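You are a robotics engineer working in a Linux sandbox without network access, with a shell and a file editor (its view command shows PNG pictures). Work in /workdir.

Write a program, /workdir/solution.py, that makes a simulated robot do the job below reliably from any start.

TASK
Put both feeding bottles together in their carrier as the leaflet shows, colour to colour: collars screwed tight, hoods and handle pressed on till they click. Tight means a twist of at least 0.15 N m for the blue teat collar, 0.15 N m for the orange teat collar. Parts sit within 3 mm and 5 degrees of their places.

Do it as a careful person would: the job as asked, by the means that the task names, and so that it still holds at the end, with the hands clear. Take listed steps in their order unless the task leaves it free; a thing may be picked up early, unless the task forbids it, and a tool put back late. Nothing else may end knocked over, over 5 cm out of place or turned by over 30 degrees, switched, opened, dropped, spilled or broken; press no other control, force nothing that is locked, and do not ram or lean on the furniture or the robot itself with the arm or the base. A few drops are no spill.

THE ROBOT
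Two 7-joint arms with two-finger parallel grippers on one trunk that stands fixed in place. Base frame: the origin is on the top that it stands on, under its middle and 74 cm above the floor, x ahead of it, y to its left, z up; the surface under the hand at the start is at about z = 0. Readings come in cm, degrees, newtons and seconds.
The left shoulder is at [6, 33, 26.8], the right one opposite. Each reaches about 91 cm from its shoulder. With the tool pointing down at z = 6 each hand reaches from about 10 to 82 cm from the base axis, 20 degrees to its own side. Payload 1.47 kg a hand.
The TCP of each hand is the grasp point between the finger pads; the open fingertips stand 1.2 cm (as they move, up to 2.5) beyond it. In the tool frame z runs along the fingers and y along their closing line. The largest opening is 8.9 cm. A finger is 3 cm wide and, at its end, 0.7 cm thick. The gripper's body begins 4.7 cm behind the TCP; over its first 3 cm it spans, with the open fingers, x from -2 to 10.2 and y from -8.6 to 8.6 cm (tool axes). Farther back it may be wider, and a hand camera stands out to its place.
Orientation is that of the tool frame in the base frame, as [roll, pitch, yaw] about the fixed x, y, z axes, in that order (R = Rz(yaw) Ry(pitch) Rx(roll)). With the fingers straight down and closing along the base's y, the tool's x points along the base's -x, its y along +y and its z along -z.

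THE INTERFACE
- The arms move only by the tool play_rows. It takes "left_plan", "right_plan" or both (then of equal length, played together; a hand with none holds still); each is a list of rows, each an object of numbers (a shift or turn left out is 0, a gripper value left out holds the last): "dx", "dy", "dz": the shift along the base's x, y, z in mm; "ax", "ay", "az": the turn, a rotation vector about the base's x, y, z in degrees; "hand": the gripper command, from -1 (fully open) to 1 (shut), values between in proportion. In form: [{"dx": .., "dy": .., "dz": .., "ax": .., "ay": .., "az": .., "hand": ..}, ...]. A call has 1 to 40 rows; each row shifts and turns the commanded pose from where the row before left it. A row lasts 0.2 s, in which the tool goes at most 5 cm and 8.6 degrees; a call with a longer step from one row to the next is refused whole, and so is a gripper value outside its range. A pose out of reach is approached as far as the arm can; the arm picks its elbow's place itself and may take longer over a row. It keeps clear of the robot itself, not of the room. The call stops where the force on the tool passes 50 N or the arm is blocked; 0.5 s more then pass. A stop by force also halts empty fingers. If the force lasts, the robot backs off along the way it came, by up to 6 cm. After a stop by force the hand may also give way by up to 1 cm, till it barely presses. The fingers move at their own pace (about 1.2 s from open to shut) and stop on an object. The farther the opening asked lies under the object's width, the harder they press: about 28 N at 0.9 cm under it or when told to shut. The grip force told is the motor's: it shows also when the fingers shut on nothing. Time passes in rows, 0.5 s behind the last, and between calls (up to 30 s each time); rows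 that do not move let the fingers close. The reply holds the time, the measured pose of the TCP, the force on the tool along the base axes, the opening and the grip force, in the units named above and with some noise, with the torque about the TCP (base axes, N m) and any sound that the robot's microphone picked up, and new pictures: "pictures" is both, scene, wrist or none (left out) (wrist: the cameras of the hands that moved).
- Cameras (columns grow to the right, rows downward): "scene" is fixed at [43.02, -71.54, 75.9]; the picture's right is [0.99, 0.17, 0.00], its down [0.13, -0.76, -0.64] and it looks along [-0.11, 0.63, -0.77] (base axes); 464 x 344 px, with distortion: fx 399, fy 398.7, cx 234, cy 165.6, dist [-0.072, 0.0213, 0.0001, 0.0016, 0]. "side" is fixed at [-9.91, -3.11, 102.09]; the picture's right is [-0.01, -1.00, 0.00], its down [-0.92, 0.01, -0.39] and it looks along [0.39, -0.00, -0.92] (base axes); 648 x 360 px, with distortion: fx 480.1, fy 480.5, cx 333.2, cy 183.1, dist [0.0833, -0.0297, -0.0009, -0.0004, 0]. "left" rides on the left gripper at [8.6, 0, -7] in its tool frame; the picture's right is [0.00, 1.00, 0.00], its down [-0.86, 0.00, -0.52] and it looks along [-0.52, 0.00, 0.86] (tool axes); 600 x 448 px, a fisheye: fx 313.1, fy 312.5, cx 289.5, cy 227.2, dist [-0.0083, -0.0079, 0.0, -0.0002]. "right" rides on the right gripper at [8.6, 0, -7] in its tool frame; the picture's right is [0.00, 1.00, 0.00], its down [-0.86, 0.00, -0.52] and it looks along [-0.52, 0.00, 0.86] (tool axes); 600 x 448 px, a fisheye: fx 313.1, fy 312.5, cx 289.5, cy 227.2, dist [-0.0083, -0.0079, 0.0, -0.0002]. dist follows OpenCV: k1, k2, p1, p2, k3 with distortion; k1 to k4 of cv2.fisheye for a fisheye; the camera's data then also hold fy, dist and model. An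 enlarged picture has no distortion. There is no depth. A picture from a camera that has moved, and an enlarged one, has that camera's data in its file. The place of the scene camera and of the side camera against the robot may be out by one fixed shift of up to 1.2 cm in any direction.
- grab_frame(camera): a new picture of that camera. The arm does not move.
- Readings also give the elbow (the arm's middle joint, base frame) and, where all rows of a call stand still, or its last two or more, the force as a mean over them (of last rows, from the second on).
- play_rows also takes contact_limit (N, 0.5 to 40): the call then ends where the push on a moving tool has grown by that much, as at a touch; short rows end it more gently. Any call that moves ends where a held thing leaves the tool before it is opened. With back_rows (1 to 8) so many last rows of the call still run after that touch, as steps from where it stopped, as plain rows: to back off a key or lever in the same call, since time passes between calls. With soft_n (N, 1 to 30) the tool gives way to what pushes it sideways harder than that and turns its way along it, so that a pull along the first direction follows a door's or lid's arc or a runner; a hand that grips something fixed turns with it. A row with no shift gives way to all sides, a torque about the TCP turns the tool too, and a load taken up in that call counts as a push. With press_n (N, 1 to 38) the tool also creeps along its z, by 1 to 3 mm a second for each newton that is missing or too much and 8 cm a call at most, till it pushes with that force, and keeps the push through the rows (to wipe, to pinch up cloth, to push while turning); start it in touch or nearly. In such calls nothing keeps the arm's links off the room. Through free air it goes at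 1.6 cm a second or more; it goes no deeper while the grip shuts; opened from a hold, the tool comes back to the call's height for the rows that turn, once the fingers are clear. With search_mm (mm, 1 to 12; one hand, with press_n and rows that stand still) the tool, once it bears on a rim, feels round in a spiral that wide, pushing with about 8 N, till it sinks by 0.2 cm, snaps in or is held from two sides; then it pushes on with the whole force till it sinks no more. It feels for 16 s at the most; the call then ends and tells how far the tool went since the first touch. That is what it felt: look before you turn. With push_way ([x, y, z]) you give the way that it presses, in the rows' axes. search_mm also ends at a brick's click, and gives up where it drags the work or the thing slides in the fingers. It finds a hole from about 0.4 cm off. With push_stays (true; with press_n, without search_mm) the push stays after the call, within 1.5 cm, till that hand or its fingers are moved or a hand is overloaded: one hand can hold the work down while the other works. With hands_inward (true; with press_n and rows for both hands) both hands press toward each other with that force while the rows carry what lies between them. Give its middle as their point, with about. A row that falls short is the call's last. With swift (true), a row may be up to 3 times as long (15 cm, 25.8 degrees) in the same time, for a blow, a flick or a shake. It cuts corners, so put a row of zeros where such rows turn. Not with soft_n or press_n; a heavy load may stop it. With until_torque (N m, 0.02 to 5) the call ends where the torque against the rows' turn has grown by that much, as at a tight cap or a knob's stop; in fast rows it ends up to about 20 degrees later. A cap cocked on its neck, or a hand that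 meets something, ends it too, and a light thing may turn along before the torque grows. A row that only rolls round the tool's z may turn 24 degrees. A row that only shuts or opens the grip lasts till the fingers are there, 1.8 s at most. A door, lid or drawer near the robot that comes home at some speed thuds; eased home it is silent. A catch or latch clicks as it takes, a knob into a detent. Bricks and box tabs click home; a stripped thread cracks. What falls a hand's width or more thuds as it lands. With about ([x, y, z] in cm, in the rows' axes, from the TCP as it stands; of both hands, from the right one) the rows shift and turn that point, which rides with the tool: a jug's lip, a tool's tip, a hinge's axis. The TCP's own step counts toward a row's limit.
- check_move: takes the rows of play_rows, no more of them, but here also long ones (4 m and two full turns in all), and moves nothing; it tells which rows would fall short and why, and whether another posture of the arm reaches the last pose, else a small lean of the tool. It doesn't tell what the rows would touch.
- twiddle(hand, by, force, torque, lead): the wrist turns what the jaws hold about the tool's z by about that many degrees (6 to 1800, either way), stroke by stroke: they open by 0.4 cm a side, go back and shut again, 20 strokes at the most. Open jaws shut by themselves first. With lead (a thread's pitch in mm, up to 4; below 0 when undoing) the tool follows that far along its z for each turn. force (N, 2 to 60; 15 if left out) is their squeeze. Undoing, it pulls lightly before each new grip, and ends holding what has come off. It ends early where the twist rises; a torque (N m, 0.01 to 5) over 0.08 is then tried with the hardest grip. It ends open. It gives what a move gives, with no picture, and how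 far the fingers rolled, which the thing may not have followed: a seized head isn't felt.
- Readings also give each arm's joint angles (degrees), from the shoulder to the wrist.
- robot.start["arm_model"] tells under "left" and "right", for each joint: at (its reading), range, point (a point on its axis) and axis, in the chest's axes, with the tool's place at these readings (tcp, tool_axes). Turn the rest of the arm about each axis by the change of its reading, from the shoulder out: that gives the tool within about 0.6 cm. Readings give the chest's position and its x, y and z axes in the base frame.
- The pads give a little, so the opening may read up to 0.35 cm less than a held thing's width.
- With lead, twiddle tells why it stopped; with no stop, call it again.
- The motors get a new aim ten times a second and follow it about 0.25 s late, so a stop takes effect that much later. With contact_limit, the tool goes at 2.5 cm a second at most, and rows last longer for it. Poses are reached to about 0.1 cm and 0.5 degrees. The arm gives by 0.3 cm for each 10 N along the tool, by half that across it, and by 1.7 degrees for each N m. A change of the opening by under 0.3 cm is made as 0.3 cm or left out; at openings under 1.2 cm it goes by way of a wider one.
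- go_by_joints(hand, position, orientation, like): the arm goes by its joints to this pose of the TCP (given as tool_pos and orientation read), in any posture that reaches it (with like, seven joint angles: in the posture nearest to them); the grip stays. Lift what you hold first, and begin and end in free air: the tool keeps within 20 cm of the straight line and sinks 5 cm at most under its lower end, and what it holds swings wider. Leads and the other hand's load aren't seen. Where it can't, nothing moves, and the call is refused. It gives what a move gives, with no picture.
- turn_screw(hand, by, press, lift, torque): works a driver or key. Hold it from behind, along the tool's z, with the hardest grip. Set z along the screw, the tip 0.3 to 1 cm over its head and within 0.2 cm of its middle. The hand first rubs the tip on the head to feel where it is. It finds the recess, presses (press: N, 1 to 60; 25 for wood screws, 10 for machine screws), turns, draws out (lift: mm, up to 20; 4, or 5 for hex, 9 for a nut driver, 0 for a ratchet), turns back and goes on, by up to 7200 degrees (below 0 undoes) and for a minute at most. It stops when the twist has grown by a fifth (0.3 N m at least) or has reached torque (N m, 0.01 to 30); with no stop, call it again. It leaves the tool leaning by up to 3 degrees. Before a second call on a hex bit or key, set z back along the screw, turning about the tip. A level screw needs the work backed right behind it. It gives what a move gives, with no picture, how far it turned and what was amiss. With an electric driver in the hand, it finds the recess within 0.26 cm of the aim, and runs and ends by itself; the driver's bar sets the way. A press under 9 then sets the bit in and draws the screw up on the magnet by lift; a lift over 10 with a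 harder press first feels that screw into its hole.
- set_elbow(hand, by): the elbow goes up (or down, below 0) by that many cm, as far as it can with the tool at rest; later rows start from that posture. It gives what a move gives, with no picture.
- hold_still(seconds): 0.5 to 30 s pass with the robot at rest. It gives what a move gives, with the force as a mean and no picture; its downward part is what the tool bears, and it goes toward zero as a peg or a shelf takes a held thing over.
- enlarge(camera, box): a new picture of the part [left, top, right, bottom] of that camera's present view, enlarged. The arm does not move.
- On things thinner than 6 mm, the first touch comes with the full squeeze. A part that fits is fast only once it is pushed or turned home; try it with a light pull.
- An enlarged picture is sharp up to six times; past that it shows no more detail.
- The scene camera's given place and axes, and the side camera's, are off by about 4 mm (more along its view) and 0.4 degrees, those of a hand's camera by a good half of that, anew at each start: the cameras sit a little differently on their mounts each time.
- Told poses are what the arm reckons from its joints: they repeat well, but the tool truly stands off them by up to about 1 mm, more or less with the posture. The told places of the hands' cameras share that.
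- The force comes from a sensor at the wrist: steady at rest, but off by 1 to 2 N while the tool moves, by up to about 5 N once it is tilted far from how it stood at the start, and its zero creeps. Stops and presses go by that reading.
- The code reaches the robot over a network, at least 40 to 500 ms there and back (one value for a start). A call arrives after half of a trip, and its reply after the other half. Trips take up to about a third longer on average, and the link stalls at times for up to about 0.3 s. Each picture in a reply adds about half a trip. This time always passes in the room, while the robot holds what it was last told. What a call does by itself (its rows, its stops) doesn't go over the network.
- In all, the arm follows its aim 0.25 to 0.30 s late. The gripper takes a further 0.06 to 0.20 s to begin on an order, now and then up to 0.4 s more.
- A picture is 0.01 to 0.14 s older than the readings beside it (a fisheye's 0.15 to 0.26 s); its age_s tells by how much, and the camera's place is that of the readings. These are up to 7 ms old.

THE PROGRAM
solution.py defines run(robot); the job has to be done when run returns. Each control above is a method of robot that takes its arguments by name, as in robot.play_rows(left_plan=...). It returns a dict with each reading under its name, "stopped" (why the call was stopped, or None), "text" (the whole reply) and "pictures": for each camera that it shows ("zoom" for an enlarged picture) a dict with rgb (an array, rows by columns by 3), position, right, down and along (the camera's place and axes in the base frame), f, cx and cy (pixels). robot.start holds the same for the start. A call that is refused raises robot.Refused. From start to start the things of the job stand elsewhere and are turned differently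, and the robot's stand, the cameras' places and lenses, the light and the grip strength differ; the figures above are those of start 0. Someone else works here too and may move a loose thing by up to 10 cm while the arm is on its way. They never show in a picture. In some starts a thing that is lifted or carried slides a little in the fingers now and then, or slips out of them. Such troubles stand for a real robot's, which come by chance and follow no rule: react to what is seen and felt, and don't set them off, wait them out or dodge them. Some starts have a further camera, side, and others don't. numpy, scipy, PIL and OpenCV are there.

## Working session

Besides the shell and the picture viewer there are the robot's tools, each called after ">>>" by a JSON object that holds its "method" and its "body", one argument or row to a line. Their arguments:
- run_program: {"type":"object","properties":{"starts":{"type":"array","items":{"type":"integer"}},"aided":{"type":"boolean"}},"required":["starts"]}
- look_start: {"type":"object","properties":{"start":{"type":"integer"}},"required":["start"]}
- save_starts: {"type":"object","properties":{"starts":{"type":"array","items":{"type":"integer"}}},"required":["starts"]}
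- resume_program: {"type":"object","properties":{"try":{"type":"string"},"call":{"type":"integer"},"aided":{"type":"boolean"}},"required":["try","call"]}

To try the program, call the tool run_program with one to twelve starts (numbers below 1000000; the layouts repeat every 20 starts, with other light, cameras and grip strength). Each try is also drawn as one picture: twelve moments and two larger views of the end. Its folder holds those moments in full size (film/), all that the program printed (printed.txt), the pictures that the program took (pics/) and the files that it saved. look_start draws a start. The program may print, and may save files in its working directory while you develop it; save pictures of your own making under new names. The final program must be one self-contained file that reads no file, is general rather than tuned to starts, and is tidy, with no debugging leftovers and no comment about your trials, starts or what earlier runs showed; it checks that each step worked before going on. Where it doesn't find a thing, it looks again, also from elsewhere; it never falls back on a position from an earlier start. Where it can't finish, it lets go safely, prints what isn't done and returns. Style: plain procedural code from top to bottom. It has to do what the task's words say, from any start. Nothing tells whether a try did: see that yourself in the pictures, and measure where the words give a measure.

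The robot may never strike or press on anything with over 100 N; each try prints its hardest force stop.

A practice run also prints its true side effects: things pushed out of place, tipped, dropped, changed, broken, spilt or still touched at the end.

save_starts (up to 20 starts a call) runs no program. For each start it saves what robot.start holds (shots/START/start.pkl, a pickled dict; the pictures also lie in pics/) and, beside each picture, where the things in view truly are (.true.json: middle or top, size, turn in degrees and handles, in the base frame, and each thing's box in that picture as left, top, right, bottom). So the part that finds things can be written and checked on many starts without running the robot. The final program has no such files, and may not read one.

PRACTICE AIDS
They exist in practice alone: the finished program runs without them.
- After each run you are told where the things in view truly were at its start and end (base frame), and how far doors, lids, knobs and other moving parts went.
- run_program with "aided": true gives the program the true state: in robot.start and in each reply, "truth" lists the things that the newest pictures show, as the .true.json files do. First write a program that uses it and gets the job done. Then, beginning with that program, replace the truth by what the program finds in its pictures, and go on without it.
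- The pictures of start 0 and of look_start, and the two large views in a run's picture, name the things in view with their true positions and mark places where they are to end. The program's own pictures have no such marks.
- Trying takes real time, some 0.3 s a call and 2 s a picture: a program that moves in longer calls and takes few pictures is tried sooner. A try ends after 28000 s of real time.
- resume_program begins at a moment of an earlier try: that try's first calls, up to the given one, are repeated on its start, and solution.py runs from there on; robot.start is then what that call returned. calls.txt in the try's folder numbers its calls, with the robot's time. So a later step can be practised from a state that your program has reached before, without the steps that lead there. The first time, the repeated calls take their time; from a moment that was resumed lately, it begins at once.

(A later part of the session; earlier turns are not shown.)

```bash
cd /workdir && awk '/#213 /,/#286 /' runs/032_start71/log.txt | cut -c1-230
```

```text
  #213 t459 l n5  p[24.25, 27.72, 22.92] o[25.2, 29.7] F[0.2, -0.1, 0.1] Tz-0.03 w4.67/28 J[2, -39, -1, 149, 11, 91, 28]  
  #214 t460 l go_by_joints n0  p[35.1, 1.56, 24.11] o[25.2, 3.5] F[0.1, -0.3, 0.2] Tz-0.03 w4.67/27 J[33, 6, 5, 106, 15, 86, 38]  
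  #215 t462 l n6  p[34.08, -6.72, 22.07] o[25.2, 3.4] F[0.2, -0.7, 0.3] Tz-0.02 w6.00/0 J[43, 16, 2, 97, 18, 83, 44]  {'heard': 'thud'}
  #216 t464 l n2 {'pictures': 'scene'} p[34.08, -6.72, 22.07] o[25.2, 3.4] F[0.0, -0.3, 0.5] Tz-0.02 w3.81/0 J[43, 16, 2, 97, 18, 83, 44]  
DROP C orange collar [34. -7. 22.] [('orange teat collar', [46.8, 18.4, 1.4], 173)]
<< put_in(left orange collar) -> False 
  #217 t466 l n2  p[34.08, -6.72, 22.06] o[25.2, 3.4] F[0.0, -0.3, 0.5] Tz-0.02 w6.32/0 J[43, 16, 2, 97, 18, 83, 44]  
  #218 t467 l n2  p[34.05, -6.68, 23.11] o[25.2, 3.4] F[0.2, -0.4, 0.4] Tz-0.03 w6.32/0 J[43, 15, 2, 96, 18, 85, 45]  
  #219 t468 l go_by_joints n0  p[40.49, -2.34, 24.99] o[15.3, 3.3] F[0.8, -1.0, 0.2] Tz-0.04 w6.32/0 J[41, 12, 0, 96, 10, 82, 41]  
  #220 t469 l n1 {'pictures': 'wrist'} p[40.39, -2.34, 25.02] o[15.0, 3.1] F[0.1, -0.5, 0.3] Tz-0.02 w6.32/0 J[41, 12, 0, 97, 10, 81, 41]  
 = locate_carrier() -> True ERR carrier 0.15 -0.06 0.00 tilt 0/0
 = locate_seat(orange) -> True ERR bottle 0.13 -0.06 0.00 tilt 0/0
 = measure_seat(orange collar) -> False ERR collar -12.43 -21.09 10.30 tilt 0/173
 = settle_askew(collar <[34.37 -2.69 10.5 ] l0.0 h0> ((plate,<[34.05  2.84  0.  ] l0.0 h92>),(boss,<[34.05  2.84  0.  ] l0.0 h92>),(socket,<[34.29 -2.75  -> (<[34.58 -2.81  8.79] l22.9 h16>,0.60) 
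 = locate_part(orange collar) -> False ERR collar -12.43 -21.09 10.30 tilt 0/173
>> relocate(orange collar [34.08 -6.72 22.07])
  #221 t472 l go_by_joints n0  p[32.97, 45.99, 31.97] o[0.0, 0.0] F[0.1, -0.4, 0.4] Tz0.00 w6.32/0 J[-25, -35, 0, 133, 0, 82, -25]  
  #222 t475 r go_by_joints n0  p[36.29, -4.8, 31.05] o[-10.1, 42.8] F[-0.3, -0.6, -0.8] Tz0.01 w6.40/0 J[41, -20, 1, 126, 0, 63, 0]  
  #223 t476 r n1 {'pictures': 'wrist'} p[36.21, -4.64, 31.02] o[-10.1, 42.9] F[-0.3, -0.6, -0.7] Tz0.01 w6.40/0 J[41, -20, 1, 126, 0, 63, 0]  
  #224 t480 r go_by_joints n0  p[31.71, -4.95, 31.01] o[-9.8, 143.1] F[-0.6, -0.6, -0.2] Tz-0.03 w6.40/0 J[43, -17, -1, 121, 9, 78, -103]  
  #225 t480 r n1 {'pictures': 'wrist'} p[31.72, -4.95, 31.0] o[-9.8, 142.9] F[-0.5, -0.6, -0.3] Tz-0.03 w6.40/0 J[43, -17, -1, 121, 9, 78, -103]  
>> fetch(orange collar)
 = choose_grasp(orange collar) -> (left,(190,0,(1.00,4.75,0.60,0.90))) 
  #226 t484 r go_by_joints n0  p[32.98, -46.07, 32.01] o[0.0, -0.1] F[-0.3, -0.5, -0.2] Tz0.00 w6.40/0 J[-25, -35, 0, 133, 0, 82, -25]  
  #227 t486 l n1  p[33.04, 45.94, 31.97] o[0.1, 0.0] F[0.0, -0.5, 0.3] Tz-0.01 w7.12/0 J[-25, -35, 0, 133, 0, 82, -25]  
  #228 t489 l go_by_joints n0  p[47.48, 18.77, 10.96] o[0.0, -169.9] F[0.0, -0.1, 0.3] Tz-0.01 w7.12/0 J[9, 4, 9, 133, 0, 42, -150]  
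  #229 t490 l n3  p[47.46, 18.93, 7.4] o[0.0, -170.0] F[0.2, -0.1, 0.4] Tz-0.01 w7.12/0 J[9, 8, 9, 134, -2, 36, -148]  
  #230 t491 l n1 {'pictures': 'wrist'} p[47.48, 18.93, 7.43] o[0.1, -170.0] F[0.2, -0.2, 0.4] Tz-0.01 w7.12/0 J[9, 8, 9, 134, -2, 36, -148]  
 = settle_askew(collar <[47.49 18.86  0.  ] l0.0 h0> ()) -> (<[46.69 18.35  0.92] l16.3 h-14>,0.61) 
 = locate_part(orange collar) -> False ERR collar 0.69 0.46 -0.20 tilt 0/173
>> relocate(orange collar [47.49 18.86  0.  ])
  #231 t493 l n2  p[47.53, 18.9, 11.05] o[0.2, -170.0] F[0.0, -0.5, 0.3] Tz-0.01 w7.12/0 J[9, 4, 9, 133, -1, 42, -150]  
  #232 t496 l go_by_joints n0  p[50.27, 17.91, 31.01] o[-9.8, -18.8] F[0.3, -0.1, 0.5] Tz-0.02 w7.12/0 J[14, -10, 4, 117, 0, 63, 0]  
  #233 t497 l n1 {'pictures': 'wrist'} p[50.25, 17.89, 31.01] o[-9.8, -18.8] F[0.1, -0.5, 0.3] Tz-0.01 w7.12/0 J[14, -10, 4, 117, 0, 63, 0]  
>> fetch(orange collar)
 = choose_grasp(orange collar) -> (left,(190,0,(1.00,4.75,0.60,0.90))) 
  #234 t503 l go_by_joints n0  p[46.97, 18.34, 10.96] o[-0.3, -169.9] F[0.3, -0.3, 0.1] Tz-0.01 w7.12/0 J[18, 3, 1, 133, 0, 42, -150]  
  #235 t504 l n3  p[46.98, 18.38, 7.45] o[0.2, -169.9] F[0.0, -0.2, 0.5] Tz-0.01 w7.12/0 J[18, 8, 1, 135, 0, 36, -149]  
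  #236 t505 l n1 {'pictures': 'wrist'} p[46.97, 18.38, 7.46] o[0.2, -169.9] F[0.1, -0.2, 0.4] Tz-0.01 w7.12/0 J[18, 8, 1, 135, 0, 36, -149]  
 = settle_askew(collar <[46.96 18.35  0.  ] l0.0 h0> ()) -> (<[46.84 18.38  0.79] l8.4 h-26>,0.69) 
 = locate_part(orange collar) -> True ERR collar 0.77 -0.14 -0.20 tilt 0/173
  #237 t506 l n2  p[47.64, 18.23, 6.19] o[-0.1, -170.4] F[-0.2, -0.5, 0.1] Tz-0.01 w7.12/0 J[17, 10, 1, 134, 0, 34, -150]  
  #238 t509 l n10 {'contact_limit': 5} p[47.5, 18.27, 2.65] o[0.0, -169.9] F[0.4, -0.4, 0.4] Tz-0.01 w7.12/0 J[17, 15, 2, 135, 0, 28, -149]  
  #239 t510 l n1 {'pictures': 'wrist'} p[47.5, 18.27, 2.67] o[0.0, -169.9] F[0.4, -0.4, 0.3] Tz-0.01 w7.12/0 J[17, 15, 2, 135, 0, 28, -149]  
 = settle_askew(collar <[47.57 18.26 -0.  ] l0.0 h0> ()) -> (<[46.81 18.35  1.04] l4.9 h-36>,0.50) 
 = locate_part(orange collar) -> False ERR collar 0.77 -0.14 -0.20 tilt 0/173
  #240 t512 l n2  p[47.5, 18.25, 2.67] o[0.2, -169.9] F[0.1, -0.4, 0.5] Tz-0.01 w4.72/24 J[17, 15, 1, 135, -1, 29, -149]  
  #241 t513 l n4  p[47.56, 18.23, 4.65] o[0.2, -169.9] F[0.1, -0.5, 0.0] Tz-0.01 w4.72/23 J[17, 12, 1, 134, -1, 32, -149]  
<< fetch(orange collar) -> left 
>> put_in(left orange collar)
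>> aim(left orange collar)
  #242 t515 l n6  p[47.49, 18.22, 23.11] o[0.2, -169.9] F[0.3, -0.3, 0.3] Tz-0.01 w4.72/24 J[16, -5, 2, 122, 0, 62, -150]  
  #243 t518 l go_by_joints n0  p[34.35, -2.65, 22.97] o[0.2, -169.9] F[0.6, -0.3, 0.1] Tz-0.01 w4.72/24 J[50, -2, 1, 119, 0, 63, -118]  
  #244 t519 l n2  p[34.14, -2.93, 20.32] o[0.2, -169.9] F[0.4, -0.4, 0.1] Tz-0.01 w4.72/24 J[50, 0, 1, 122, 0, 58, -117]  
  #245 t520 l n1 {'pictures': 'wrist'} p[34.15, -2.92, 20.32] o[0.2, -169.9] F[0.2, -0.4, 0.2] Tz-0.01 w4.72/24 J[50, 0, 1, 122, 0, 58, -117]  
 = seen_grip(orange collar <[-0.06  0.    2.67] l179.6 h-170>) -> (<[ 0.8  -0.05  1.94] l163.7 h179>,0.57) 
 = measure_grip(orange collar) -> 1.13 ERR collar 0.20 -0.04 0.43 tilt 16/172
 = locate_carrier() -> True ERR carrier 0.13 -0.06 0.00 tilt 0/0
 = locate_seat(orange) -> True ERR bottle 0.04 -0.10 0.00 tilt 0/0
  #246 t522 l n4  p[34.44, -2.73, 18.69] o[16.1, -170.6] F[0.0, -0.4, 0.2] Tz-0.01 w4.72/24 J[51, -3, 5, 130, -19, 48, -100]  
  #247 t523 l n1 {'pictures': 'wrist'} p[34.47, -2.73, 18.7] o[16.1, -170.6] F[0.1, -0.4, 0.3] Tz0.00 w4.72/23 J[51, -3, 5, 130, -19, 48, -101]  
 = seen_grip(orange collar <[ 0.8  -0.05  1.94] l163.7 h179>) -> (<[ 0.81 -0.05  1.96] l163.9 h179>,0.55) 
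 = measure_grip(orange collar) -> 0.00 ERR collar 0.05 -0.01 0.51 tilt 0/172
 = locate_carrier() -> True ERR carrier 0.12 -0.04 0.00 tilt 0/0
 = locate_seat(orange) -> True ERR bottle 0.06 -0.09 0.00 tilt 0/0
  #248 t524 l n2  p[34.49, -2.7, 18.68] o[16.7, -169.9] F[0.1, -0.3, 0.2] Tz0.00 w4.72/23 J[51, -3, 5, 130, -20, 48, -99]  
<< aim(left orange collar) -> 190 
  #249 t528 l n17 {'contact_limit': 4} p[34.52, -2.68, 14.33] o[16.5, -169.7] F[0.1, -0.3, 0.3] Tz0.00 w4.72/23 J[51, 0, 5, 133, -23, 41, -96] STOP stopped in row 13 (left hand): the force on the tool changed by as much as was ask
  #250 t545 l n3 {'press_n': 6, 'search_mm': 3, 'push_way': [0, 0, -1]} p[34.37, -2.88, 14.07] o[16.1, -169.6] F[0.0, -0.3, 6.1] Tz-0.02 w4.72/24 J[49, 1, 6, 133, -22, 41, -96]  {'the left tool went since the first touch': [-0.17,
>> aim(left orange collar)
  #251 t546 l n3  p[34.19, -2.66, 22.62] o[15.8, -170.0] F[0.2, -0.3, -0.2] Tz-0.01 w4.72/23 J[50, -6, 7, 126, -16, 55, -103]  
  #252 t549 l go_by_joints n0  p[34.21, -2.5, 23.04] o[16.2, -90.1] F[0.3, -0.3, 0.1] Tz0.01 w4.72/23 J[47, 7, 8, 105, -10, 80, -30]  
  #253 t550 l n2  p[34.24, -2.62, 19.66] o[16.2, -90.2] F[0.2, -0.5, 0.4] Tz0.00 w4.72/24 J[53, 9, 2, 109, -9, 75, -30]  
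  #254 t551 l n1 {'pictures': 'wrist'} p[34.25, -2.64, 19.71] o[16.2, -90.2] F[0.4, -0.5, 0.3] Tz0.02 w4.72/24 J[53, 9, 2, 109, -9, 75, -30]  
 = seen_grip(orange collar <[ 0.8  -0.05  1.94] l163.7 h179>) -> (<[ 0.78 -0.07  1.89] l164.0 h179>,0.60) 
 = measure_grip(orange collar) -> 0.00 ERR collar 0.09 -0.07 0.52 tilt 0/180
 = locate_carrier() -> True ERR carrier 0.07 0.03 0.00 tilt 0/0
 = locate_seat(orange) -> True ERR bottle 0.05 -0.00 0.00 tilt 0/0
  #255 t552 l n3  p[34.07, -2.79, 18.64] o[16.2, -90.2] F[0.2, -0.4, 0.3] Tz0.01 w4.72/23 J[53, 10, 2, 110, -9, 73, -29]  
<< aim(left orange collar) -> 270 
  #256 t556 l n17 {'contact_limit': 4} p[34.16, -2.79, 14.07] o[16.3, -89.7] F[0.0, -0.1, 1.0] Tz0.00 w4.72/23 J[53, 13, 2, 113, -10, 67, -28] STOP stopped in row 14 (left hand): the force on the tool changed by as much as was ask
  #257 t573 l n3 {'press_n': 6, 'search_mm': 3, 'push_way': [0, 0, -1]} p[34.41, -2.86, 14.08] o[16.7, -90.2] F[-0.2, -0.5, 6.3] Tz0.00 w4.72/23 J[52, 14, 4, 112, -10, 67, -28]  {'the left tool went since the first touch': [0.25, 
>> aim(left orange collar)
  #258 t575 l n3  p[34.41, -2.89, 22.65] o[16.7, -89.8] F[0.3, -0.5, 0.1] Tz0.01 w4.72/23 J[51, 9, 5, 104, -9, 80, -30]  
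  #259 t578 l go_by_joints n0  p[34.08, -3.24, 23.03] o[16.4, 59.9] F[0.3, -0.6, 0.4] Tz-0.05 w4.72/23 J[46, -5, 0, 125, 18, 57, 95]  
  #260 t579 l n2  p[34.05, -3.24, 19.68] o[16.1, 60.0] F[0.3, -0.8, 0.2] Tz-0.04 w4.72/23 J[46, -3, 0, 127, 19, 52, 94]  
  #261 t580 l n1 {'pictures': 'wrist'} p[34.06, -3.23, 19.71] o[16.1, 60.1] F[0.1, -0.7, 0.3] Tz-0.05 w4.72/23 J[46, -3, 0, 127, 19, 52, 94]  
 = seen_grip(orange collar <[ 0.8  -0.05  1.94] l163.7 h179>) -> (<[0.66 0.03 2.24] l158.3 h179>,0.62) 
 = measure_grip(orange collar) -> 0.52 ERR collar -0.16 -0.33 0.27 tilt 6/180
 = locate_carrier() -> True ERR carrier 0.11 -0.06 0.00 tilt 0/0
 = locate_seat(orange) -> True ERR bottle 0.13 -0.02 0.00 tilt 0/0
  #262 t581 l n2  p[34.43, -2.9, 18.87] o[21.5, 59.6] F[0.1, -0.6, 0.3] Tz-0.04 w4.72/22 J[45, -3, -1, 130, 27, 50, 86]  
  #263 t582 l n1 {'pictures': 'wrist'} p[34.43, -2.93, 18.88] o[21.4, 59.6] F[0.2, -0.6, 0.5] Tz-0.04 w4.72/23 J[45, -3, -1, 129, 27, 50, 86]  
 = seen_grip(orange collar <[0.66 0.03 2.24] l158.3 h179>) -> (<[0.67 0.04 2.24] l158.5 h179>,0.57) 
 = measure_grip(orange collar) -> 0.00 ERR collar -0.13 -0.33 0.26 tilt 0/175
 = locate_carrier() -> True ERR carrier 0.12 -0.03 -0.00 tilt 0/0
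 = locate_seat(orange) -> True ERR bottle 0.16 0.02 -0.00 tilt 0/0
  #264 t584 l n2  p[34.42, -2.85, 18.89] o[22.0, 59.7] F[0.3, -0.6, 0.3] Tz-0.06 w4.72/23 J[45, -2, -2, 129, 27, 51, 85]  
<< aim(left orange collar) -> 60 
  #265 t587 l n17 {'contact_limit': 4} p[34.48, -2.9, 14.21] o[22.0, 59.7] F[0.0, -0.8, 1.3] Tz-0.05 w4.72/24 J[45, 1, -1, 132, 31, 44, 81] STOP stopped in row 14 (left hand): the force on the tool changed by as much as was asked;
  #266 t604 l n3 {'press_n': 6, 'search_mm': 3, 'push_way': [0, 0, -1]} p[34.66, -2.79, 14.1] o[21.8, 60.3] F[-0.0, -0.5, 6.3] Tz-0.04 w4.72/24 J[43, 1, 0, 132, 31, 43, 81]  {'the left tool went since the first touch': [0.15, 0.13
>> aim(left orange collar)
  #267 t606 l n3  p[34.67, -2.68, 22.71] o[21.8, 59.8] F[0.5, -0.4, 0.1] Tz-0.06 w4.72/24 J[42, -5, 0, 126, 25, 57, 88]  
  #268 t612 l go_by_joints n0  p[34.19, -3.03, 23.0] o[21.7, 139.8] F[0.1, -0.4, 0.5] Tz-0.02 w4.72/23 J[76, -16, -21, 139, -19, 36, -152]  
  #269 t613 l n2  p[34.16, -2.92, 19.9] o[21.6, 139.8] F[0.2, -0.5, 0.4] Tz-0.02 w4.72/23 J[75, -13, -21, 142, -20, 30, -151]  
  #270 t614 l n1 {'pictures': 'wrist'} p[34.15, -2.94, 19.93] o[21.6, 139.7] F[0.2, -0.6, 0.4] Tz-0.02 w4.72/23 J[75, -13, -21, 142, -20, 30, -151]  
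 = seen_grip(orange collar <[0.66 0.03 2.24] l158.3 h179>) -> (<[0.83 0.04 2.08] l155.5 h179>,0.55) 
 = measure_grip(orange collar) -> 0.23 ERR collar 0.13 -0.03 0.29 tilt 3/178
 = locate_carrier() -> True ERR carrier 0.09 0.04 0.00 tilt 0/0
 = locate_seat(orange) -> True ERR bottle 0.11 0.07 -0.00 tilt 0/0
  #271 t615 l n3  p[34.34, -3.1, 18.81] o[24.6, 140.0] F[0.1, -0.4, 0.3] Tz-0.03 w4.72/23 J[73, -12, -21, 145, -24, 24, -148]  
  #272 t616 l n1 {'pictures': 'wrist'} p[34.34, -3.11, 18.84] o[24.7, 140.0] F[0.2, -0.3, 0.3] Tz-0.03 w4.72/23 J[73, -12, -21, 145, -24, 24, -148]  
 = seen_grip(orange collar <[0.83 0.04 2.08] l155.5 h179>) -> (<[0.76 0.06 2.12] l154.0 h178>,0.62) 
 = measure_grip(orange collar) -> 0.15 ERR collar 0.26 -0.10 0.30 tilt 1/175
 = locate_carrier() -> True ERR carrier 0.10 0.04 -0.00 tilt 0/0
 = locate_seat(orange) -> True ERR bottle 0.13 0.06 -0.00 tilt 0/0
  #273 t618 l n2  p[34.15, -3.05, 18.88] o[25.8, 139.7] F[0.4, -0.3, 0.1] Tz-0.04 w4.72/23 J[72, -13, -20, 146, -27, 23, -145]  
<< aim(left orange collar) -> 140 
  #274 t621 l n17 {'contact_limit': 4} p[34.14, -3.1, 14.22] o[25.8, 139.8] F[0.0, -0.6, 0.9] Tz-0.02 w4.72/23 J[70, -6, -19, 148, -31, 13, -141] STOP stopped in row 14 (left hand): the force on the tool changed by as much as was 
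  #275 t638 l n3 {'press_n': 6, 'search_mm': 3, 'push_way': [0, 0, -1]} p[34.21, -2.87, 14.14] o[26.1, 140.5] F[0.2, -0.2, 6.2] Tz-0.02 w4.72/23 J[67, -6, -18, 149, -31, 12, -140]  {'the left tool went since the first touch': [0.0
<< put_in(left orange collar) -> False 
>> set_down(left orange collar <[47.5  18.25  2.67] l179.6 h-170>)
  #276 t640 l n3  p[34.22, -2.67, 24.08] o[26.0, 139.5] F[0.3, -0.4, -0.1] Tz-0.05 w4.72/23 J[71, -19, -17, 142, -22, 32, -150]  
  #277 t642 l go_by_joints n0  p[47.5, 18.31, 24.52] o[0.1, -169.9] F[0.2, -0.5, 0.2] Tz-0.01 w4.72/24 J[24, -6, -4, 120, 0, 65, -149]  
  #278 t644 l n7  p[47.51, 18.18, 6.07] o[0.3, -170.0] F[0.2, -0.5, 0.2] Tz-0.01 w4.72/24 J[23, 10, -3, 134, 0, 34, -150]  
  #279 t646 l n10 {'contact_limit': 4} p[47.55, 18.26, 3.27] o[0.2, -170.0] F[-0.5, 0.0, 1.0] Tz-0.01 w4.72/24 J[22, 15, -3, 135, 0, 29, -150] STOP stopped in row 10 (left hand): the force on the tool changed by as much as was ask
  #280 t648 l n2  p[47.56, 18.26, 3.27] o[0.2, -170.0] F[0.1, -0.4, 0.3] Tz-0.01 w6.37/0 J[22, 15, -3, 135, 0, 29, -150]  
  #281 t649 l n4  p[47.55, 18.25, 10.65] o[0.2, -170.0] F[0.2, -0.4, 0.2] Tz-0.02 w6.37/0 J[22, 5, -2, 133, 0, 42, -150]  
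>> fetch(orange collar)
 = choose_grasp(orange collar) -> (left,(180,0,(1.00,4.75,0.60,0.90))) 
  #282 t652 l n2  p[47.56, 18.26, 12.54] o[0.3, -170.0] F[0.1, -0.2, 0.4] Tz-0.02 w7.15/0 J[22, 2, -2, 131, 0, 45, -150]  
  #283 t653 l go_by_joints n0  p[47.98, 18.41, 12.57] o[-25.3, 179.0] F[0.3, -0.1, 0.7] Tz-0.03 w7.15/0 J[-26, 27, 46, 106, -6, 76, -156]  
  #284 t654 l n2  p[47.96, 18.42, 10.11] o[-25.5, 179.1] F[0.3, -0.4, 0.4] Tz-0.04 w7.15/0 J[-25, 30, 45, 108, -8, 73, -156]  
  #285 t655 l n1 {'pictures': 'wrist'} p[47.95, 18.42, 10.13] o[-25.4, 179.1] F[0.2, -0.5, 0.4] Tz-0.05 w7.15/0 J[-25, 30, 45, 108, -8, 73, -156]  
 = settle_askew(collar <[46.8  18.2   1.15] l25.8 h11> ()) -> (<[46.66 17.99  0.8 ] l3.0 h-40>,0.66) 
 = locate_part(orange collar) -> True ERR collar 0.43 0.01 0.63 tilt 26/176
  #286 t657 l n2  p[47.54, 18.13, 8.92] o[-25.2, 179.9] F[-0.1, 0.3, 0.5] Tz0.00 w7.15/0 J[-26, 30, 45, 110, -8, 70, -155]  
```

```bash
cd /workdir && cat src/a_head.py src/e_find.py
```

```text
"""Assemble two feeding bottles in their carrier, in the order of the leaflet.

Lengths are in cm and angles in degrees. A pose is a pair (position, rotation matrix) in the base
frame; a part's pose has its origin in the middle of its foot and its z along its axis. A hand's
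azimuth is the side that its camera is on, and its lean the tilt about its closing line.
"""
from collections import namedtuple
from types import SimpleNamespace

import cv2
import numpy as np
from scipy.spatial.transform import Rotation

UP = np.array([0.0, 0.0, 1.0])
EYE = np.eye(3)
HOME = (np.zeros(3), EYE)
SIDES = {"left": 1, "right": -1}
OTHER = {"left": "right", "right": "left"}
AZIMUTHS = np.arange(0, 360, 10)
FULL_OPENING = 8.88

# Outlines (radius, height) of the round parts, going up on the outside and down on the inside.
# A third number marks a corner that shows as a line in a picture.
OUTLINES = {
    "bottle": [(0, 0), (2.27, 0), (2.58, 0.4), (2.58, 6.75), (2.62, 6.76), (2.62, 7.87), (2.55, 7.9), (2.3, 8.65),
               (1.83, 9.15), (1.83, 10.6, 1), (1.5, 10.6, 1), (1.5, 9.2), (0, 9.2)],
    "vent": [(0, 0), (0.45, 0), (0.6, 0.3), (0.6, 5.2), (1.07, 5.2), (1.44, 5.7), (1.44, 6.2), (1.8, 6.2, 1),
             (1.8, 6.4, 1), (0.9, 6.4), (0.9, 7.5), (0.7, 7.8, 1), (0, 7.8)],
    "teat": [(0, 1.7), (1.0, 1.7), (1.0, 0, 1), (1.8, 0, 1), (1.8, 0.3, 1), (1.35, 0.3), (1.35, 1.7), (1.12, 2.22),
             (0.66, 2.73), (0.52, 3.2), (0.59, 3.7), (0.45, 4.05), (0, 4.1)],
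    "collar": [(1.41, 1.9), (1.9, 1.9), (1.9, 0, 1), (2.38, 0, 1), (2.38, 1.8, 1), (1.95, 1.8), (1.95, 2.25),
               (1.8, 2.4), (1.41, 2.4, 1), (1.41, 1.9)],
    "hood": [(0, 0), (2.26, 0), (2.26, 2.9), (2.05, 4.1), (1.4, 4.62), (0, 4.7)],
    "handle": [(0, 0), (0.45, 0), (0.6, 0.3), (0.6, 1.6), (0.8, 1.6), (0.8, 15.6), (1.7, 16.4, 1), (1.7, 17.8, 1),
               (1.3, 18.2, 1), (0, 18.2)],
    "socket": [(3.1, 0.5), (3.1, 3.4, 1), (2.85, 3.4), (2.65, 3.2, 1), (2.65, 0.5)],
    "boss": [(1.2, 0.5), (1.2, 3.0, 1), (0.8, 3.0), (0.6, 2.82, 1), (0.6, 0.5)],
    "sleeve": [(0, 0), (1.05, 0), (1.05, 5.5), (0, 5.5)],
    "stand": [(0, 0), (1.2, 0), (1.2, 1.8), (0, 1.8)],
}
SOCKET_OFFSET = 5.6
PLATE_RADIUS = 3.79
PLATE_TOP = 0.45
TRAY_TOP = 0.4

# Parts that stand in a holder on their tray: the holder, and the height of their foot in it.
HOLDERS = {"vent": ("sleeve", 0.7), "handle": ("stand", 0.6)}
# The angle between a part's axis and the vertical when it lies on its side.
LYING = {"bottle": 90, "vent": 79, "teat": 109, "collar": 90, "hood": 90, "handle": 86}
# The height of a part's foot in the finished set.
SEATS = {"bottle": 0.5, "vent": 4.9, "teat": 11.3, "collar": 9.9, "hood": 11.7, "handle": 1.4}
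# Where a part is held: the height on its axis, its width there, how far the fingers reach below
# that height, and how much they squeeze. A bottle that lies can be held by its neck or low down, too.
Hold = namedtuple("Hold", "height width depth squeeze")
HOLDS = {"bottle": Hold(7.0, 5.2, 1.4, 0.9), "vent": Hold(7.2, 1.8, 0.6, 0.9), "teat": Hold(1.1, 2.64, 0.6, 0.5),
         "collar": Hold(1.0, 4.75, 0.6, 0.9), "hood": Hold(2.4, 4.5, 0.9, 0.45), "handle": Hold(17.2, 3.4, 0.7, 0.9)}
OTHER_BOTTLE_HOLDS = [Hold(10.0, 3.66, 0.7, 0.9), Hold(4.6, 5.16, 1.1, 0.9)]
# For a part's foot on its way in: the top of what it goes over or into, the height at which it
# first comes to rest, and the height under which it counts as entered.
ENTRIES = {"bottle": (3.4, 0.5, 1.0), "vent": (11.1, 4.9, 5.3), "teat": (12.7, 11.3, 11.7),
           "collar": (15.4, 10.5, 11.1), "hood": (15.4, 11.7, 12.35), "handle": (3.0, 1.5, 2.0)}
# Parts that change their shape in the grip, and the most tilt that this can seem to give them.
SOFT = {"teat": 12, "hood": 7}
TIGHT_TORQUE = 0.4
# Balls (x, y, z, radius) in the tool frame along a hand camera's line of sight to the fingertips.
SIGHT_LINE = np.linspace((8.6, 0, -7, 0.3), (1.2, 0, 0.8, 0.8), 10)
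# The robot's own mast and arm bases, as posts (x, y, top, radius).
ROBOT_POSTS = [(2, 0, 14, 6.5), (-2, 0, 90, 4), (6, 33, 32, 5.5), (6, -33, 32, 5.5)]


class Unfinished(Exception):
    """A step could not be done."""


# ---------------------------------------------------------------- finding things

def stack_of(job, colour):
    """The parts already in the carrier: those of one bottle, or all."""
    return [t for t in job.things.values() if t.seated and colour in (t.bottle, None)]


def bodies_near(job, point, without=()):
    """The known bodies that may hide a thing at this point."""
    things = [t for t in job.things.values() if t.pose is not None and t not in without]
    return [body for t in things if np.linalg.norm((t.pose[0] - point)[:2]) < 16
            for body in bodies_at(model_of(t.kind), t.pose)]


def socket_of(job, colour):
    """Where the bottle of this colour goes in the carrier; without a colour, where the handle goes."""
    position, frame = job.things["carrier"].pose
    return position + frame[:, 0] * SOCKET_OFFSET * {"blue": 1, "orange": -1, None: 0}[colour]


def set_carrier(job, pose):
    """Take a new pose for the carrier, which looks the same from both ends, and move its parts along."""
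    carrier = job.things["carrier"]
    blue_end = job.blue_end if stack_of(job, None) else np.array([0.02, 1, 0])
    carrier.pose = (pose[0], pose[1] if pose[1][:, 0] @ blue_end > 0 else turn(UP, 180) @ pose[1])
    job.blue_end = carrier.pose[1][:, 0]
    for part in stack_of(job, None):
        part.pose = upright(*socket_of(job, part.bottle)[:2], part.pose[0][2])


def pick_out(job, views, wanted, fallen):
    """Give each wanted thing the place in these views that looks most like it and is not taken."""
    rivals = [t for t in job.things.values() if t.pose is not None and t.grip is None]
    bulky, offers = job.fixtures[job.fixtures[:, 3] > 1.5], []
    for kind, colour in {(t.kind, t.colour) for t in wanted}:
        for view in views:
            view = without_known(view, colour, [t for t in rivals if t.colour == colour])
            for score, pose in spot(view, kind, colour, fallen):
                offers.append((score - 0.005 * np.linalg.norm((pose[0] - view["eye"])[:2]), kind, colour, pose))
    for score, kind, colour, pose in sorted(offers, key=lambda offer: -offer[0]):
        thing = next((t for t in wanted if t.pose is None and (t.kind, t.colour) == (kind, colour)), None)
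        middle = middle_of(kind, pose)
        in_fixture = np.any(np.linalg.norm(bulky[:, :2] - middle[:2], axis=1) < bulky[:, 3] + 0.5)
        if thing is None or score < 0.5 or in_fixture:
            continue
        if all(t.colour != colour or np.linalg.norm(middle - middle_of(t.kind, t.pose)) > 3.6 for t in rivals):
            thing.pose = pose
            rivals.append(thing)
            if kind == "carrier":
                set_carrier(job, pose)
            for holder, place in holder_of(kind, pose):
                job.fixtures = np.vstack([job.fixtures, posts_of(holder, place)])


def overlook(point, azimuth, height=33):
    """A tool pose from which the camera has this point of the table well in view."""
    frame = tool_frame(azimuth, -10)
    return np.array([point[0], point[1], height]) + 3 * frame[:, 0] * (1, 1, 0), frame


def hand_near(point):
    return "left" if point[1] > 0 else "right"


def survey(job):
    """Look at both halves of the table and find every thing on it."""
    for hand in sorted(SIDES, key=lambda h: SIDES[h] * tool_pose(job, h)[0][1]):
        cross_over(job, hand, overlook((28, 28 * SIDES[hand]), 0, 35), FULL_OPENING)
    views = [look(job, hand) for hand in SIDES]
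    leaflet, job.edges = room_limits(views)
    job.fixtures = np.vstack([job.fixtures, leaflet])
    carrier, *parts = job.things.values()
    for wanted in ([carrier], parts):
        pick_out(job, views, wanted, False)
    for thing in job.things.values():
        if thing.pose is None:
            relocate(job, thing)
    for kind in ("vent", "teat"):
        blue, orange = job.things["blue " + kind], job.things["orange " + kind]
        blue.pose, orange.pose = sorted((blue.pose, orange.pose), key=lambda pose: -pose[0][1])


def find_loaded_carrier(job, view, was):
    """Look for the carrier with bottles in it round its old pose, by the colours of all of them."""
    carrier, shifts, guesses = job.things["carrier"], shift_grid(12, 0.6), []
    things = [carrier] + [t for t in stack_of(job, None) if t.kind in ("bottle", "hood")]
    for yaw in range(-24, 25, 8):
        set_carrier(job, (was[0], turn(UP, yaw) @ was[1]))
        shares = [colour_shares(view, t.kind, view["masks"][t.colour], t.pose[0] + shifts, t.pose[1]) for t in things]
        scores = sum(inside - outside for inside, outside in shares)
        guesses.append((scores.max(), shifted(carrier.pose, shifts[scores.argmax()])))
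    for _, pose in sorted(guesses, key=lambda guess: -guess[0])[:3]:
        set_carrier(job, pose)
        if locate_carrier(job, view):
            return
    set_carrier(job, was)
    carrier.pose = None


def relocate(job, thing, near=None):
    """Search for a thing that is not where it was: first round that place, then over the whole table."""
    was, thing.pose = thing.pose, None
    stations = [((x, side * y), side * azimuth) for side in (1, -1)
                for x, y, azimuth in ((28, 28, 0), (33, 4, -60), (30, 48, 30), (42, 30, 90), (24, 14, -130))]
    if near is not None:
        stations.sort(key=lambda station: np.linalg.norm(station[0] - near[:2]))
        shoulder = shoulder_of(job, hand_near(near))
        offset = (near - shoulder)[:2]
        point = shoulder[:2] + unit(offset) * np.clip(np.linalg.norm(offset), 24, 55)
        stations = [(point, heading(offset) + roll) for roll in (0, -100 * SIDES[hand_near(near)])] + stations
    for point, azimuth in stations:
        hand, tool = hand_near(point), overlook(point, azimuth, 31)
        if pose_costs(job, hand, [tool], opening(job, hand), obstacles(job))[0][0] > 25:
            continue
        travel(job, hand, tool)
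        if thing.kind == "carrier" and stack_of(job, None):
            find_loaded_carrier(job, look(job, hand), was)
        else:
            pick_out(job, [look(job, hand)], [thing], thing.kind != "carrier")
        if thing.pose is not None:
            return
    raise Unfinished(f"the {thing.name} is nowhere to be seen")


def locate_part(job, view, part):
    """Correct a loose part's pose from a close view. Returns whether it is there."""
    others = bodies_near(job, part.pose[0], [part])
    pose, support = settle_on_edges(view, part.kind, part.pose, 1.3, others)
    if support < 0.65:
        askew = settle_askew(view, part.kind, part.pose, others)
        pose, support = askew if askew[1] > 0.72 else (pose, support)
    if support < 0.4 or support + likeness(view, part.kind, part.colour, pose, support) < 1:
        return False
    part.pose = pose
    return True


def locate_carrier(job, view):
    """Correct the pose of the carrier and all in it from a close view. Returns whether it is there."""
    carrier, parts = job.things["carrier"], stack_of(job, None)
    model = model_of("carrier") + [(t.kind, compose(inverse(carrier.pose), t.pose)) for t in parts]
    others = bodies_near(job, carrier.pose[0], parts + [carrier])
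    pose, support = carrier.pose, 0.0
    for yaw in (0, -6, 6, -12, 12, -19, 19, -27, 27):
        guess = carrier.pose[0], turn(UP, yaw) @ carrier.pose[1]
        guess = slide_onto_edges(view, model, guess, shift_grid(1.2 + abs(yaw) / 10, 0.12 if yaw else 0.08), others)[0]
        fit = fit_pose(view, model, guess, [0.5, 0.5, 0, 0, 0, 4], others, reaches=(6, 4, 3, 2, 2))
        if fit[1] > support + 0.08:
            pose, support = fit
        if support > 0.62:
            break
    if support < 0.45:
        return False
    set_carrier(job, pose)
    return True


def locate_seat(job, view, colour):
    """Correct the carrier's pose and then that of one bottle with its parts, which has some play in it.
    Returns whether either is there. A level hand sees too little of the carrier to judge it."""
    carrier_seen = view["tool"][1][2, 2] > -0.35 or locate_carrier(job, view)
    parts = stack_of(job, colour) if colour else []
    if not parts:
        return carrier_seen
    base = parts[0].pose
    model = [(t.kind, compose(inverse(base), t.pose)) for t in parts]
    pose, support = fit_pose(view, model, base, [0.1, 0.1, 0, 0, 0, 0], bodies_near(job, base[0], parts))
    if support < 0.5 or np.linalg.norm(pose[0] - base[0]) > 0.3:
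        return carrier_seen
    for part in parts:
        part.pose = shifted(part.pose, pose[0] - base[0])
    return True


def face_carrier(job, hand, point):
    """A view of this point of the carrier from one of its long sides."""
    sides = [job.things["carrier"].pose[1][:, 1] * side for side in (-1, 1)]
    tools = [(point * (1, 1, 0) + 6 * side + 25 * UP, tool_frame(heading(side), 15)) for side in sides]
    travel(job, hand, tools[pose_costs(job, hand, tools, opening(job, hand), obstacles(job))[0].argmin()])
    return look(job, hand)


def calibrate(job, hand):
    """Learn how a hand's camera sits, by looking at the carrier from two sides and two heights."""
    carrier = job.things["carrier"]
    for _ in range(4):
        centre, views = carrier.pose[0], []
        bearing = heading(centre - shoulder_of(job, hand))
        for roll, height in ((85, 22), (85, 11), (-85, 11), (-85, 22)):
            tool = centre + UP * height, tool_frame(bearing + SIDES[hand] * roll, 0)
            if height > 15 or pose_costs(job, hand, [tool], FULL_OPENING, obstacles(job))[0][0] < 10:
                travel(job, hand, tool, FULL_OPENING)
                views.append(look(job, hand))
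        mount, pose, agreement = fit_mount(views, carrier.pose)
        if agreement > 0.6:
            job.mounts[hand] = mount
            set_carrier(job, pose)
            return
        relocate(job, carrier, centre)
    raise Unfinished(f"the {hand} camera could not be calibrated")
```

```bash
cd /workdir && cat src/c_spot.py
```

```text
# ---------------------------------------------------------------- spotting things anywhere in a picture

def discs_of(kind):
    """Discs (x, z, radius) that together fill a thing's outline."""
    if kind == "carrier":
        return np.array([(x * SOCKET_OFFSET, 0.3, PLATE_RADIUS) for x in (-1, -0.35, 0.35, 1)]
                        + [(x * SOCKET_OFFSET, 3.4, 3.1) for x in (-1, 1)])
    shape = SHAPES[kind]
    filled = shape["solid"] * np.arange(shape["solid"].shape[1]) / 50
    bands = np.array_split(np.arange(len(filled)), 8)
    return np.array([(0, band.mean() / 50, filled[band].max()) for band in bands])


def middle_of(kind, pose):
    return on_axis(pose, 0 if kind == "carrier" else SHAPES[kind]["height"] / 2)


def lowest_point(kind, pose):
    tilt = np.radians(lean_of(pose))
    return pose[0][2] + np.min(SHAPES[kind]["corners"] @ (-np.sin(tilt), np.cos(tilt)))


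def stances_of(kind, fallen):
    """The ways a thing can rest, as (rotation, height of its origin over the floor, price of that guess)."""
    if kind == "carrier":
        return [(turn(UP, yaw), 0.0, 0.0) for yaw in range(0, 180, 12)]
    stances = [(EYE, HOLDERS[kind][1] - TRAY_TOP if kind in HOLDERS else 0.0, 0.0)]
    if fallen:
        lying = LYING[kind], min(15, int(100 / SHAPES[kind]["height"]))
        for tilt, step in [lying, (180, 360)] if kind in ("collar", "hood") else [lying]:
            height = -lowest_point(kind, (np.zeros(3), turn(EYE[1], tilt)))
            stances += [(turn(UP, yaw) @ turn(EYE[1], tilt), height, 0.05) for yaw in range(0, 360, step)]
    return stances


def colour_shares(view, kind, mask, origins, frame, margin=0.7):
    """For guesses of a thing's place: the share of the mask inside its outline, and that just outside."""
    discs = discs_of(kind)
    centres = origins[:, None] + np.c_[discs[:, 0], 0 * discs[:, 0], discs[:, 1]] @ frame.T
    around = np.radians(np.arange(0, 360, 30))
    ring = np.c_[np.cos(around), np.sin(around), 0 * around]
    inside = centres[:, :, None] + 0.8 * discs[:, 2, None, None] * (ring[::2] @ frame.T)
    sight = unit(centres.mean(axis=1) - view["eye"])
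    across = unit(np.cross(sight, view["axes"][:, 1]))
    outward = ring[:, :1] * across[:, None] + ring[:, 1:2] * np.cross(sight, across)[:, None]
    radial = unit(outward - (outward @ frame[:, 2])[..., None] * frame[:, 2])
    rims = centres[:, None] + discs[:, 2, None] * radial[:, :, None]
    farthest = np.sum(unit(rims - view["eye"]) * outward[:, :, None], axis=3).argmax(axis=2)
    outside = np.take_along_axis(rims, farthest[..., None, None], axis=2)[:, :, 0] + margin * outward
    weights = discs[:, 2] / discs[:, 2].sum()
    return sample(mask, project(view, inside)).mean(axis=2) @ weights, sample(mask, project(view, outside)).mean(axis=1)


def floor_under(view, kind, pose):
    """The height of what a thing rests on: a tray or the table, by the colour around it."""
    if kind == "carrier":
        return 0.0
    ground = (middle_of(kind, pose) * (1, 1, 0) + shift_grid(SHAPES[kind]["radius"] + 1, 0.4)) + UP * TRAY_TOP
    tray, wood = (sample(view["masks"][name], project(view, ground)).sum() for name in ("tray", "wood"))
    return TRAY_TOP if tray > wood or (kind in HOLDERS and lean_of(pose) < 10) else 0.0


def holder_of(kind, pose):
    """The holder that a part stands in, as a list of bodies."""
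    in_holder = kind in HOLDERS and lean_of(pose) < 10 and pose[0][2] < 1.2
    return [(HOLDERS[kind][0], upright(*pose[0][:2], TRAY_TOP))] if in_holder else []


def settle_on_edges(view, kind, pose, reach, others=()):
    """The pose of a resting thing, found within this reach of a guess, and how well its edges agree."""
    model = model_of(kind)
    pose = slide_onto_edges(view, model, pose, shift_grid(reach, 0.1), list(others) + holder_of(kind, pose))[0]
    free_turn = 8 * (kind == "carrier" or 20 < lean_of(pose) < 160)
    return fit_pose(view, model, pose, [0.5, 0.5, 0, 0, 0, free_turn], list(others) + holder_of(kind, pose),
                    pivot=middle_of(kind, pose), reaches=(6, 4, 3, 2, 2) if free_turn else (3, 2, 2))


def settle_askew(view, kind, pose, others):
    """The pose of a part that rests raised or tilted near a guess, and how well its edges agree."""
    middle, model = middle_of(kind, pose), model_of(kind)
    sight = unit(view["eye"] - middle)
    across = frame_along(sight).T[:2]
    fits = []
    for nearer in (0, 1.2):
        for tilt in [0 * UP] + [np.radians(16) * turn(UP, way)[0] for way in range(0, 360, 60)]:
            guess = moved(pose, np.r_[nearer * sight, tilt], middle, EYE)
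            guess = slide_onto_edges(view, model, guess, shift_grid(1.6, 0.1, *across), others)[0]
            fits.append(fit_pose(view, model, guess, [0.6] * 3 + [6] * 3, others, pivot=middle_of(kind, guess)))
    return max(fits, key=lambda fit: fit[1])


def likeness(view, kind, colour, pose, support):
    """How much a picture looks like this thing at this pose: about 1 at best."""
    masks = view["masks"]
    inside, outside = (s[0] for s in colour_shares(view, kind, masks[colour], pose[0][None], pose[1]))
    ground = colour_shares(view, kind, np.maximum(masks["tray"], masks["wood"]), pose[0][None], pose[1], 1.2)[1][0]
    score = 0.55 * (inside - outside) + 0.45 * support - max(0.0, 0.5 - ground)
    middle = middle_of(kind, pose)
    core = sample(masks[colour], project(view, middle + shift_grid(0.3, 0.3))).mean()
    if kind == "collar":
        return score - 0.25 * core * (abs(unit(middle - view["eye"]) @ pose[1][:, 2]) > 0.88)
    return score - 0.25 * (1 - core) * (kind == "hood")


def without_known(view, colour, things):
    """The view with these things blotted out of a colour's mask."""
    mask = view["masks"][colour].copy()
    for thing in things:
        for ball in part_balls(thing.kind, thing.pose):
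            size = view["focal"][0] * (ball[3] + 0.25) / np.linalg.norm(ball[:3] - view["eye"])
            cv2.circle(mask, project(view, ball[:3]).round().astype(int), int(size), 0, -1)
    return dict(view, masks={**view["masks"], colour: mask})


def spot(view, kind, colour, fallen):
    """The likeliest places of a thing in a picture, as (likeness, pose), the best first."""
    mask = view["masks"][colour]
    stride = int(np.clip((1.1 if kind == "carrier" else 0.55) * view["focal"][0] / view["eye"][2], 3, 16))
    seeds = cv2.morphologyEx(mask[::stride, ::stride], cv2.MORPH_CLOSE, np.ones((11, 11), np.uint8))
    rays = rays_through(view, np.argwhere(seeds > 0)[:, ::-1] * float(stride))
    rays = rays[rays[:, 2] < -0.35]
    discs = discs_of(kind)
    fattest = discs[discs[:, 2].argmax()] * (0, 1, 0)
    guesses = []
    for frame, height, price in stances_of(kind, fallen):
        offset = frame[:, 2] * fattest[1]
        level = height + offset[2] + TRAY_TOP * (kind != "carrier")
        origins = view["eye"] + rays * ((level - view["eye"][2]) / rays[:, 2:]) - offset
        on_table = (origins[:, 0] > -5) & (origins[:, 0] < 66) & (np.abs(origins[:, 1]) < 78)
        origins = origins[on_table & in_sight(view, origins + offset, [])]
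        if len(origins):
            inside, outside = colour_shares(view, kind, mask, origins, frame)
            scores = inside - outside - price
            guesses += [(scores[i], (origins[i], frame), height, price) for i in np.argsort(-scores)[:60]]
    found, tried = [], []
    for score, pose, height, price in sorted(guesses, key=lambda guess: -guess[0]):
        middle = on_axis(pose, fattest[1])
        if score < 0.25 or len(tried) > (16 if fallen else 5):
            break
        if any(np.linalg.norm(middle - m) < 2.5 and np.trace(pose[1].T @ f) > 2.7 for m, f in tried):
            continue
        tried.append((middle, pose[1]))
        ray = middle - view["eye"]
        pose = pose[0] + ray * (height + floor_under(view, kind, pose) - pose[0][2]) / ray[2], pose[1]
        pose, support = settle_on_edges(view, kind, pose, 1.0)
        found.append((likeness(view, kind, colour, pose, support) - price, pose))
    return sorted(found, key=lambda item: -item[0])


def room_limits(views):
    """Posts that stand for the leaning leaflet ahead, and how far the table goes to each hand's side."""
    xs, ys = np.arange(8.0, 76), np.arange(-90.0, 91)
    ground = np.stack(np.meshgrid(xs, ys, [0.0], indexing="ij"), axis=-1)[:, :, 0]
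    clear = np.max([sample(view["masks"]["wood"] + view["masks"]["tray"], project(view, ground)) for view in views], 0)
    clear = cv2.morphologyEx((clear > 0.5).astype(np.uint8), cv2.MORPH_OPEN, np.ones((3, 3), np.uint8)) > 0
    ahead = [(max(xs[row].max(), 42), y) for y, row in zip(ys[::3], clear.T[::3]) if row.any() and abs(y) < 55]
    posts = [(x + 2 + depth, y, 2 + 1.4 * depth, 2) for x, y in ahead for depth in range(0, 19, 3)]
    edges = {hand: max(np.median((clear[10:44] * ys * side).max(axis=1)), 52) for hand, side in SIDES.items()}
    return np.array(posts).reshape(-1, 4), edges
```

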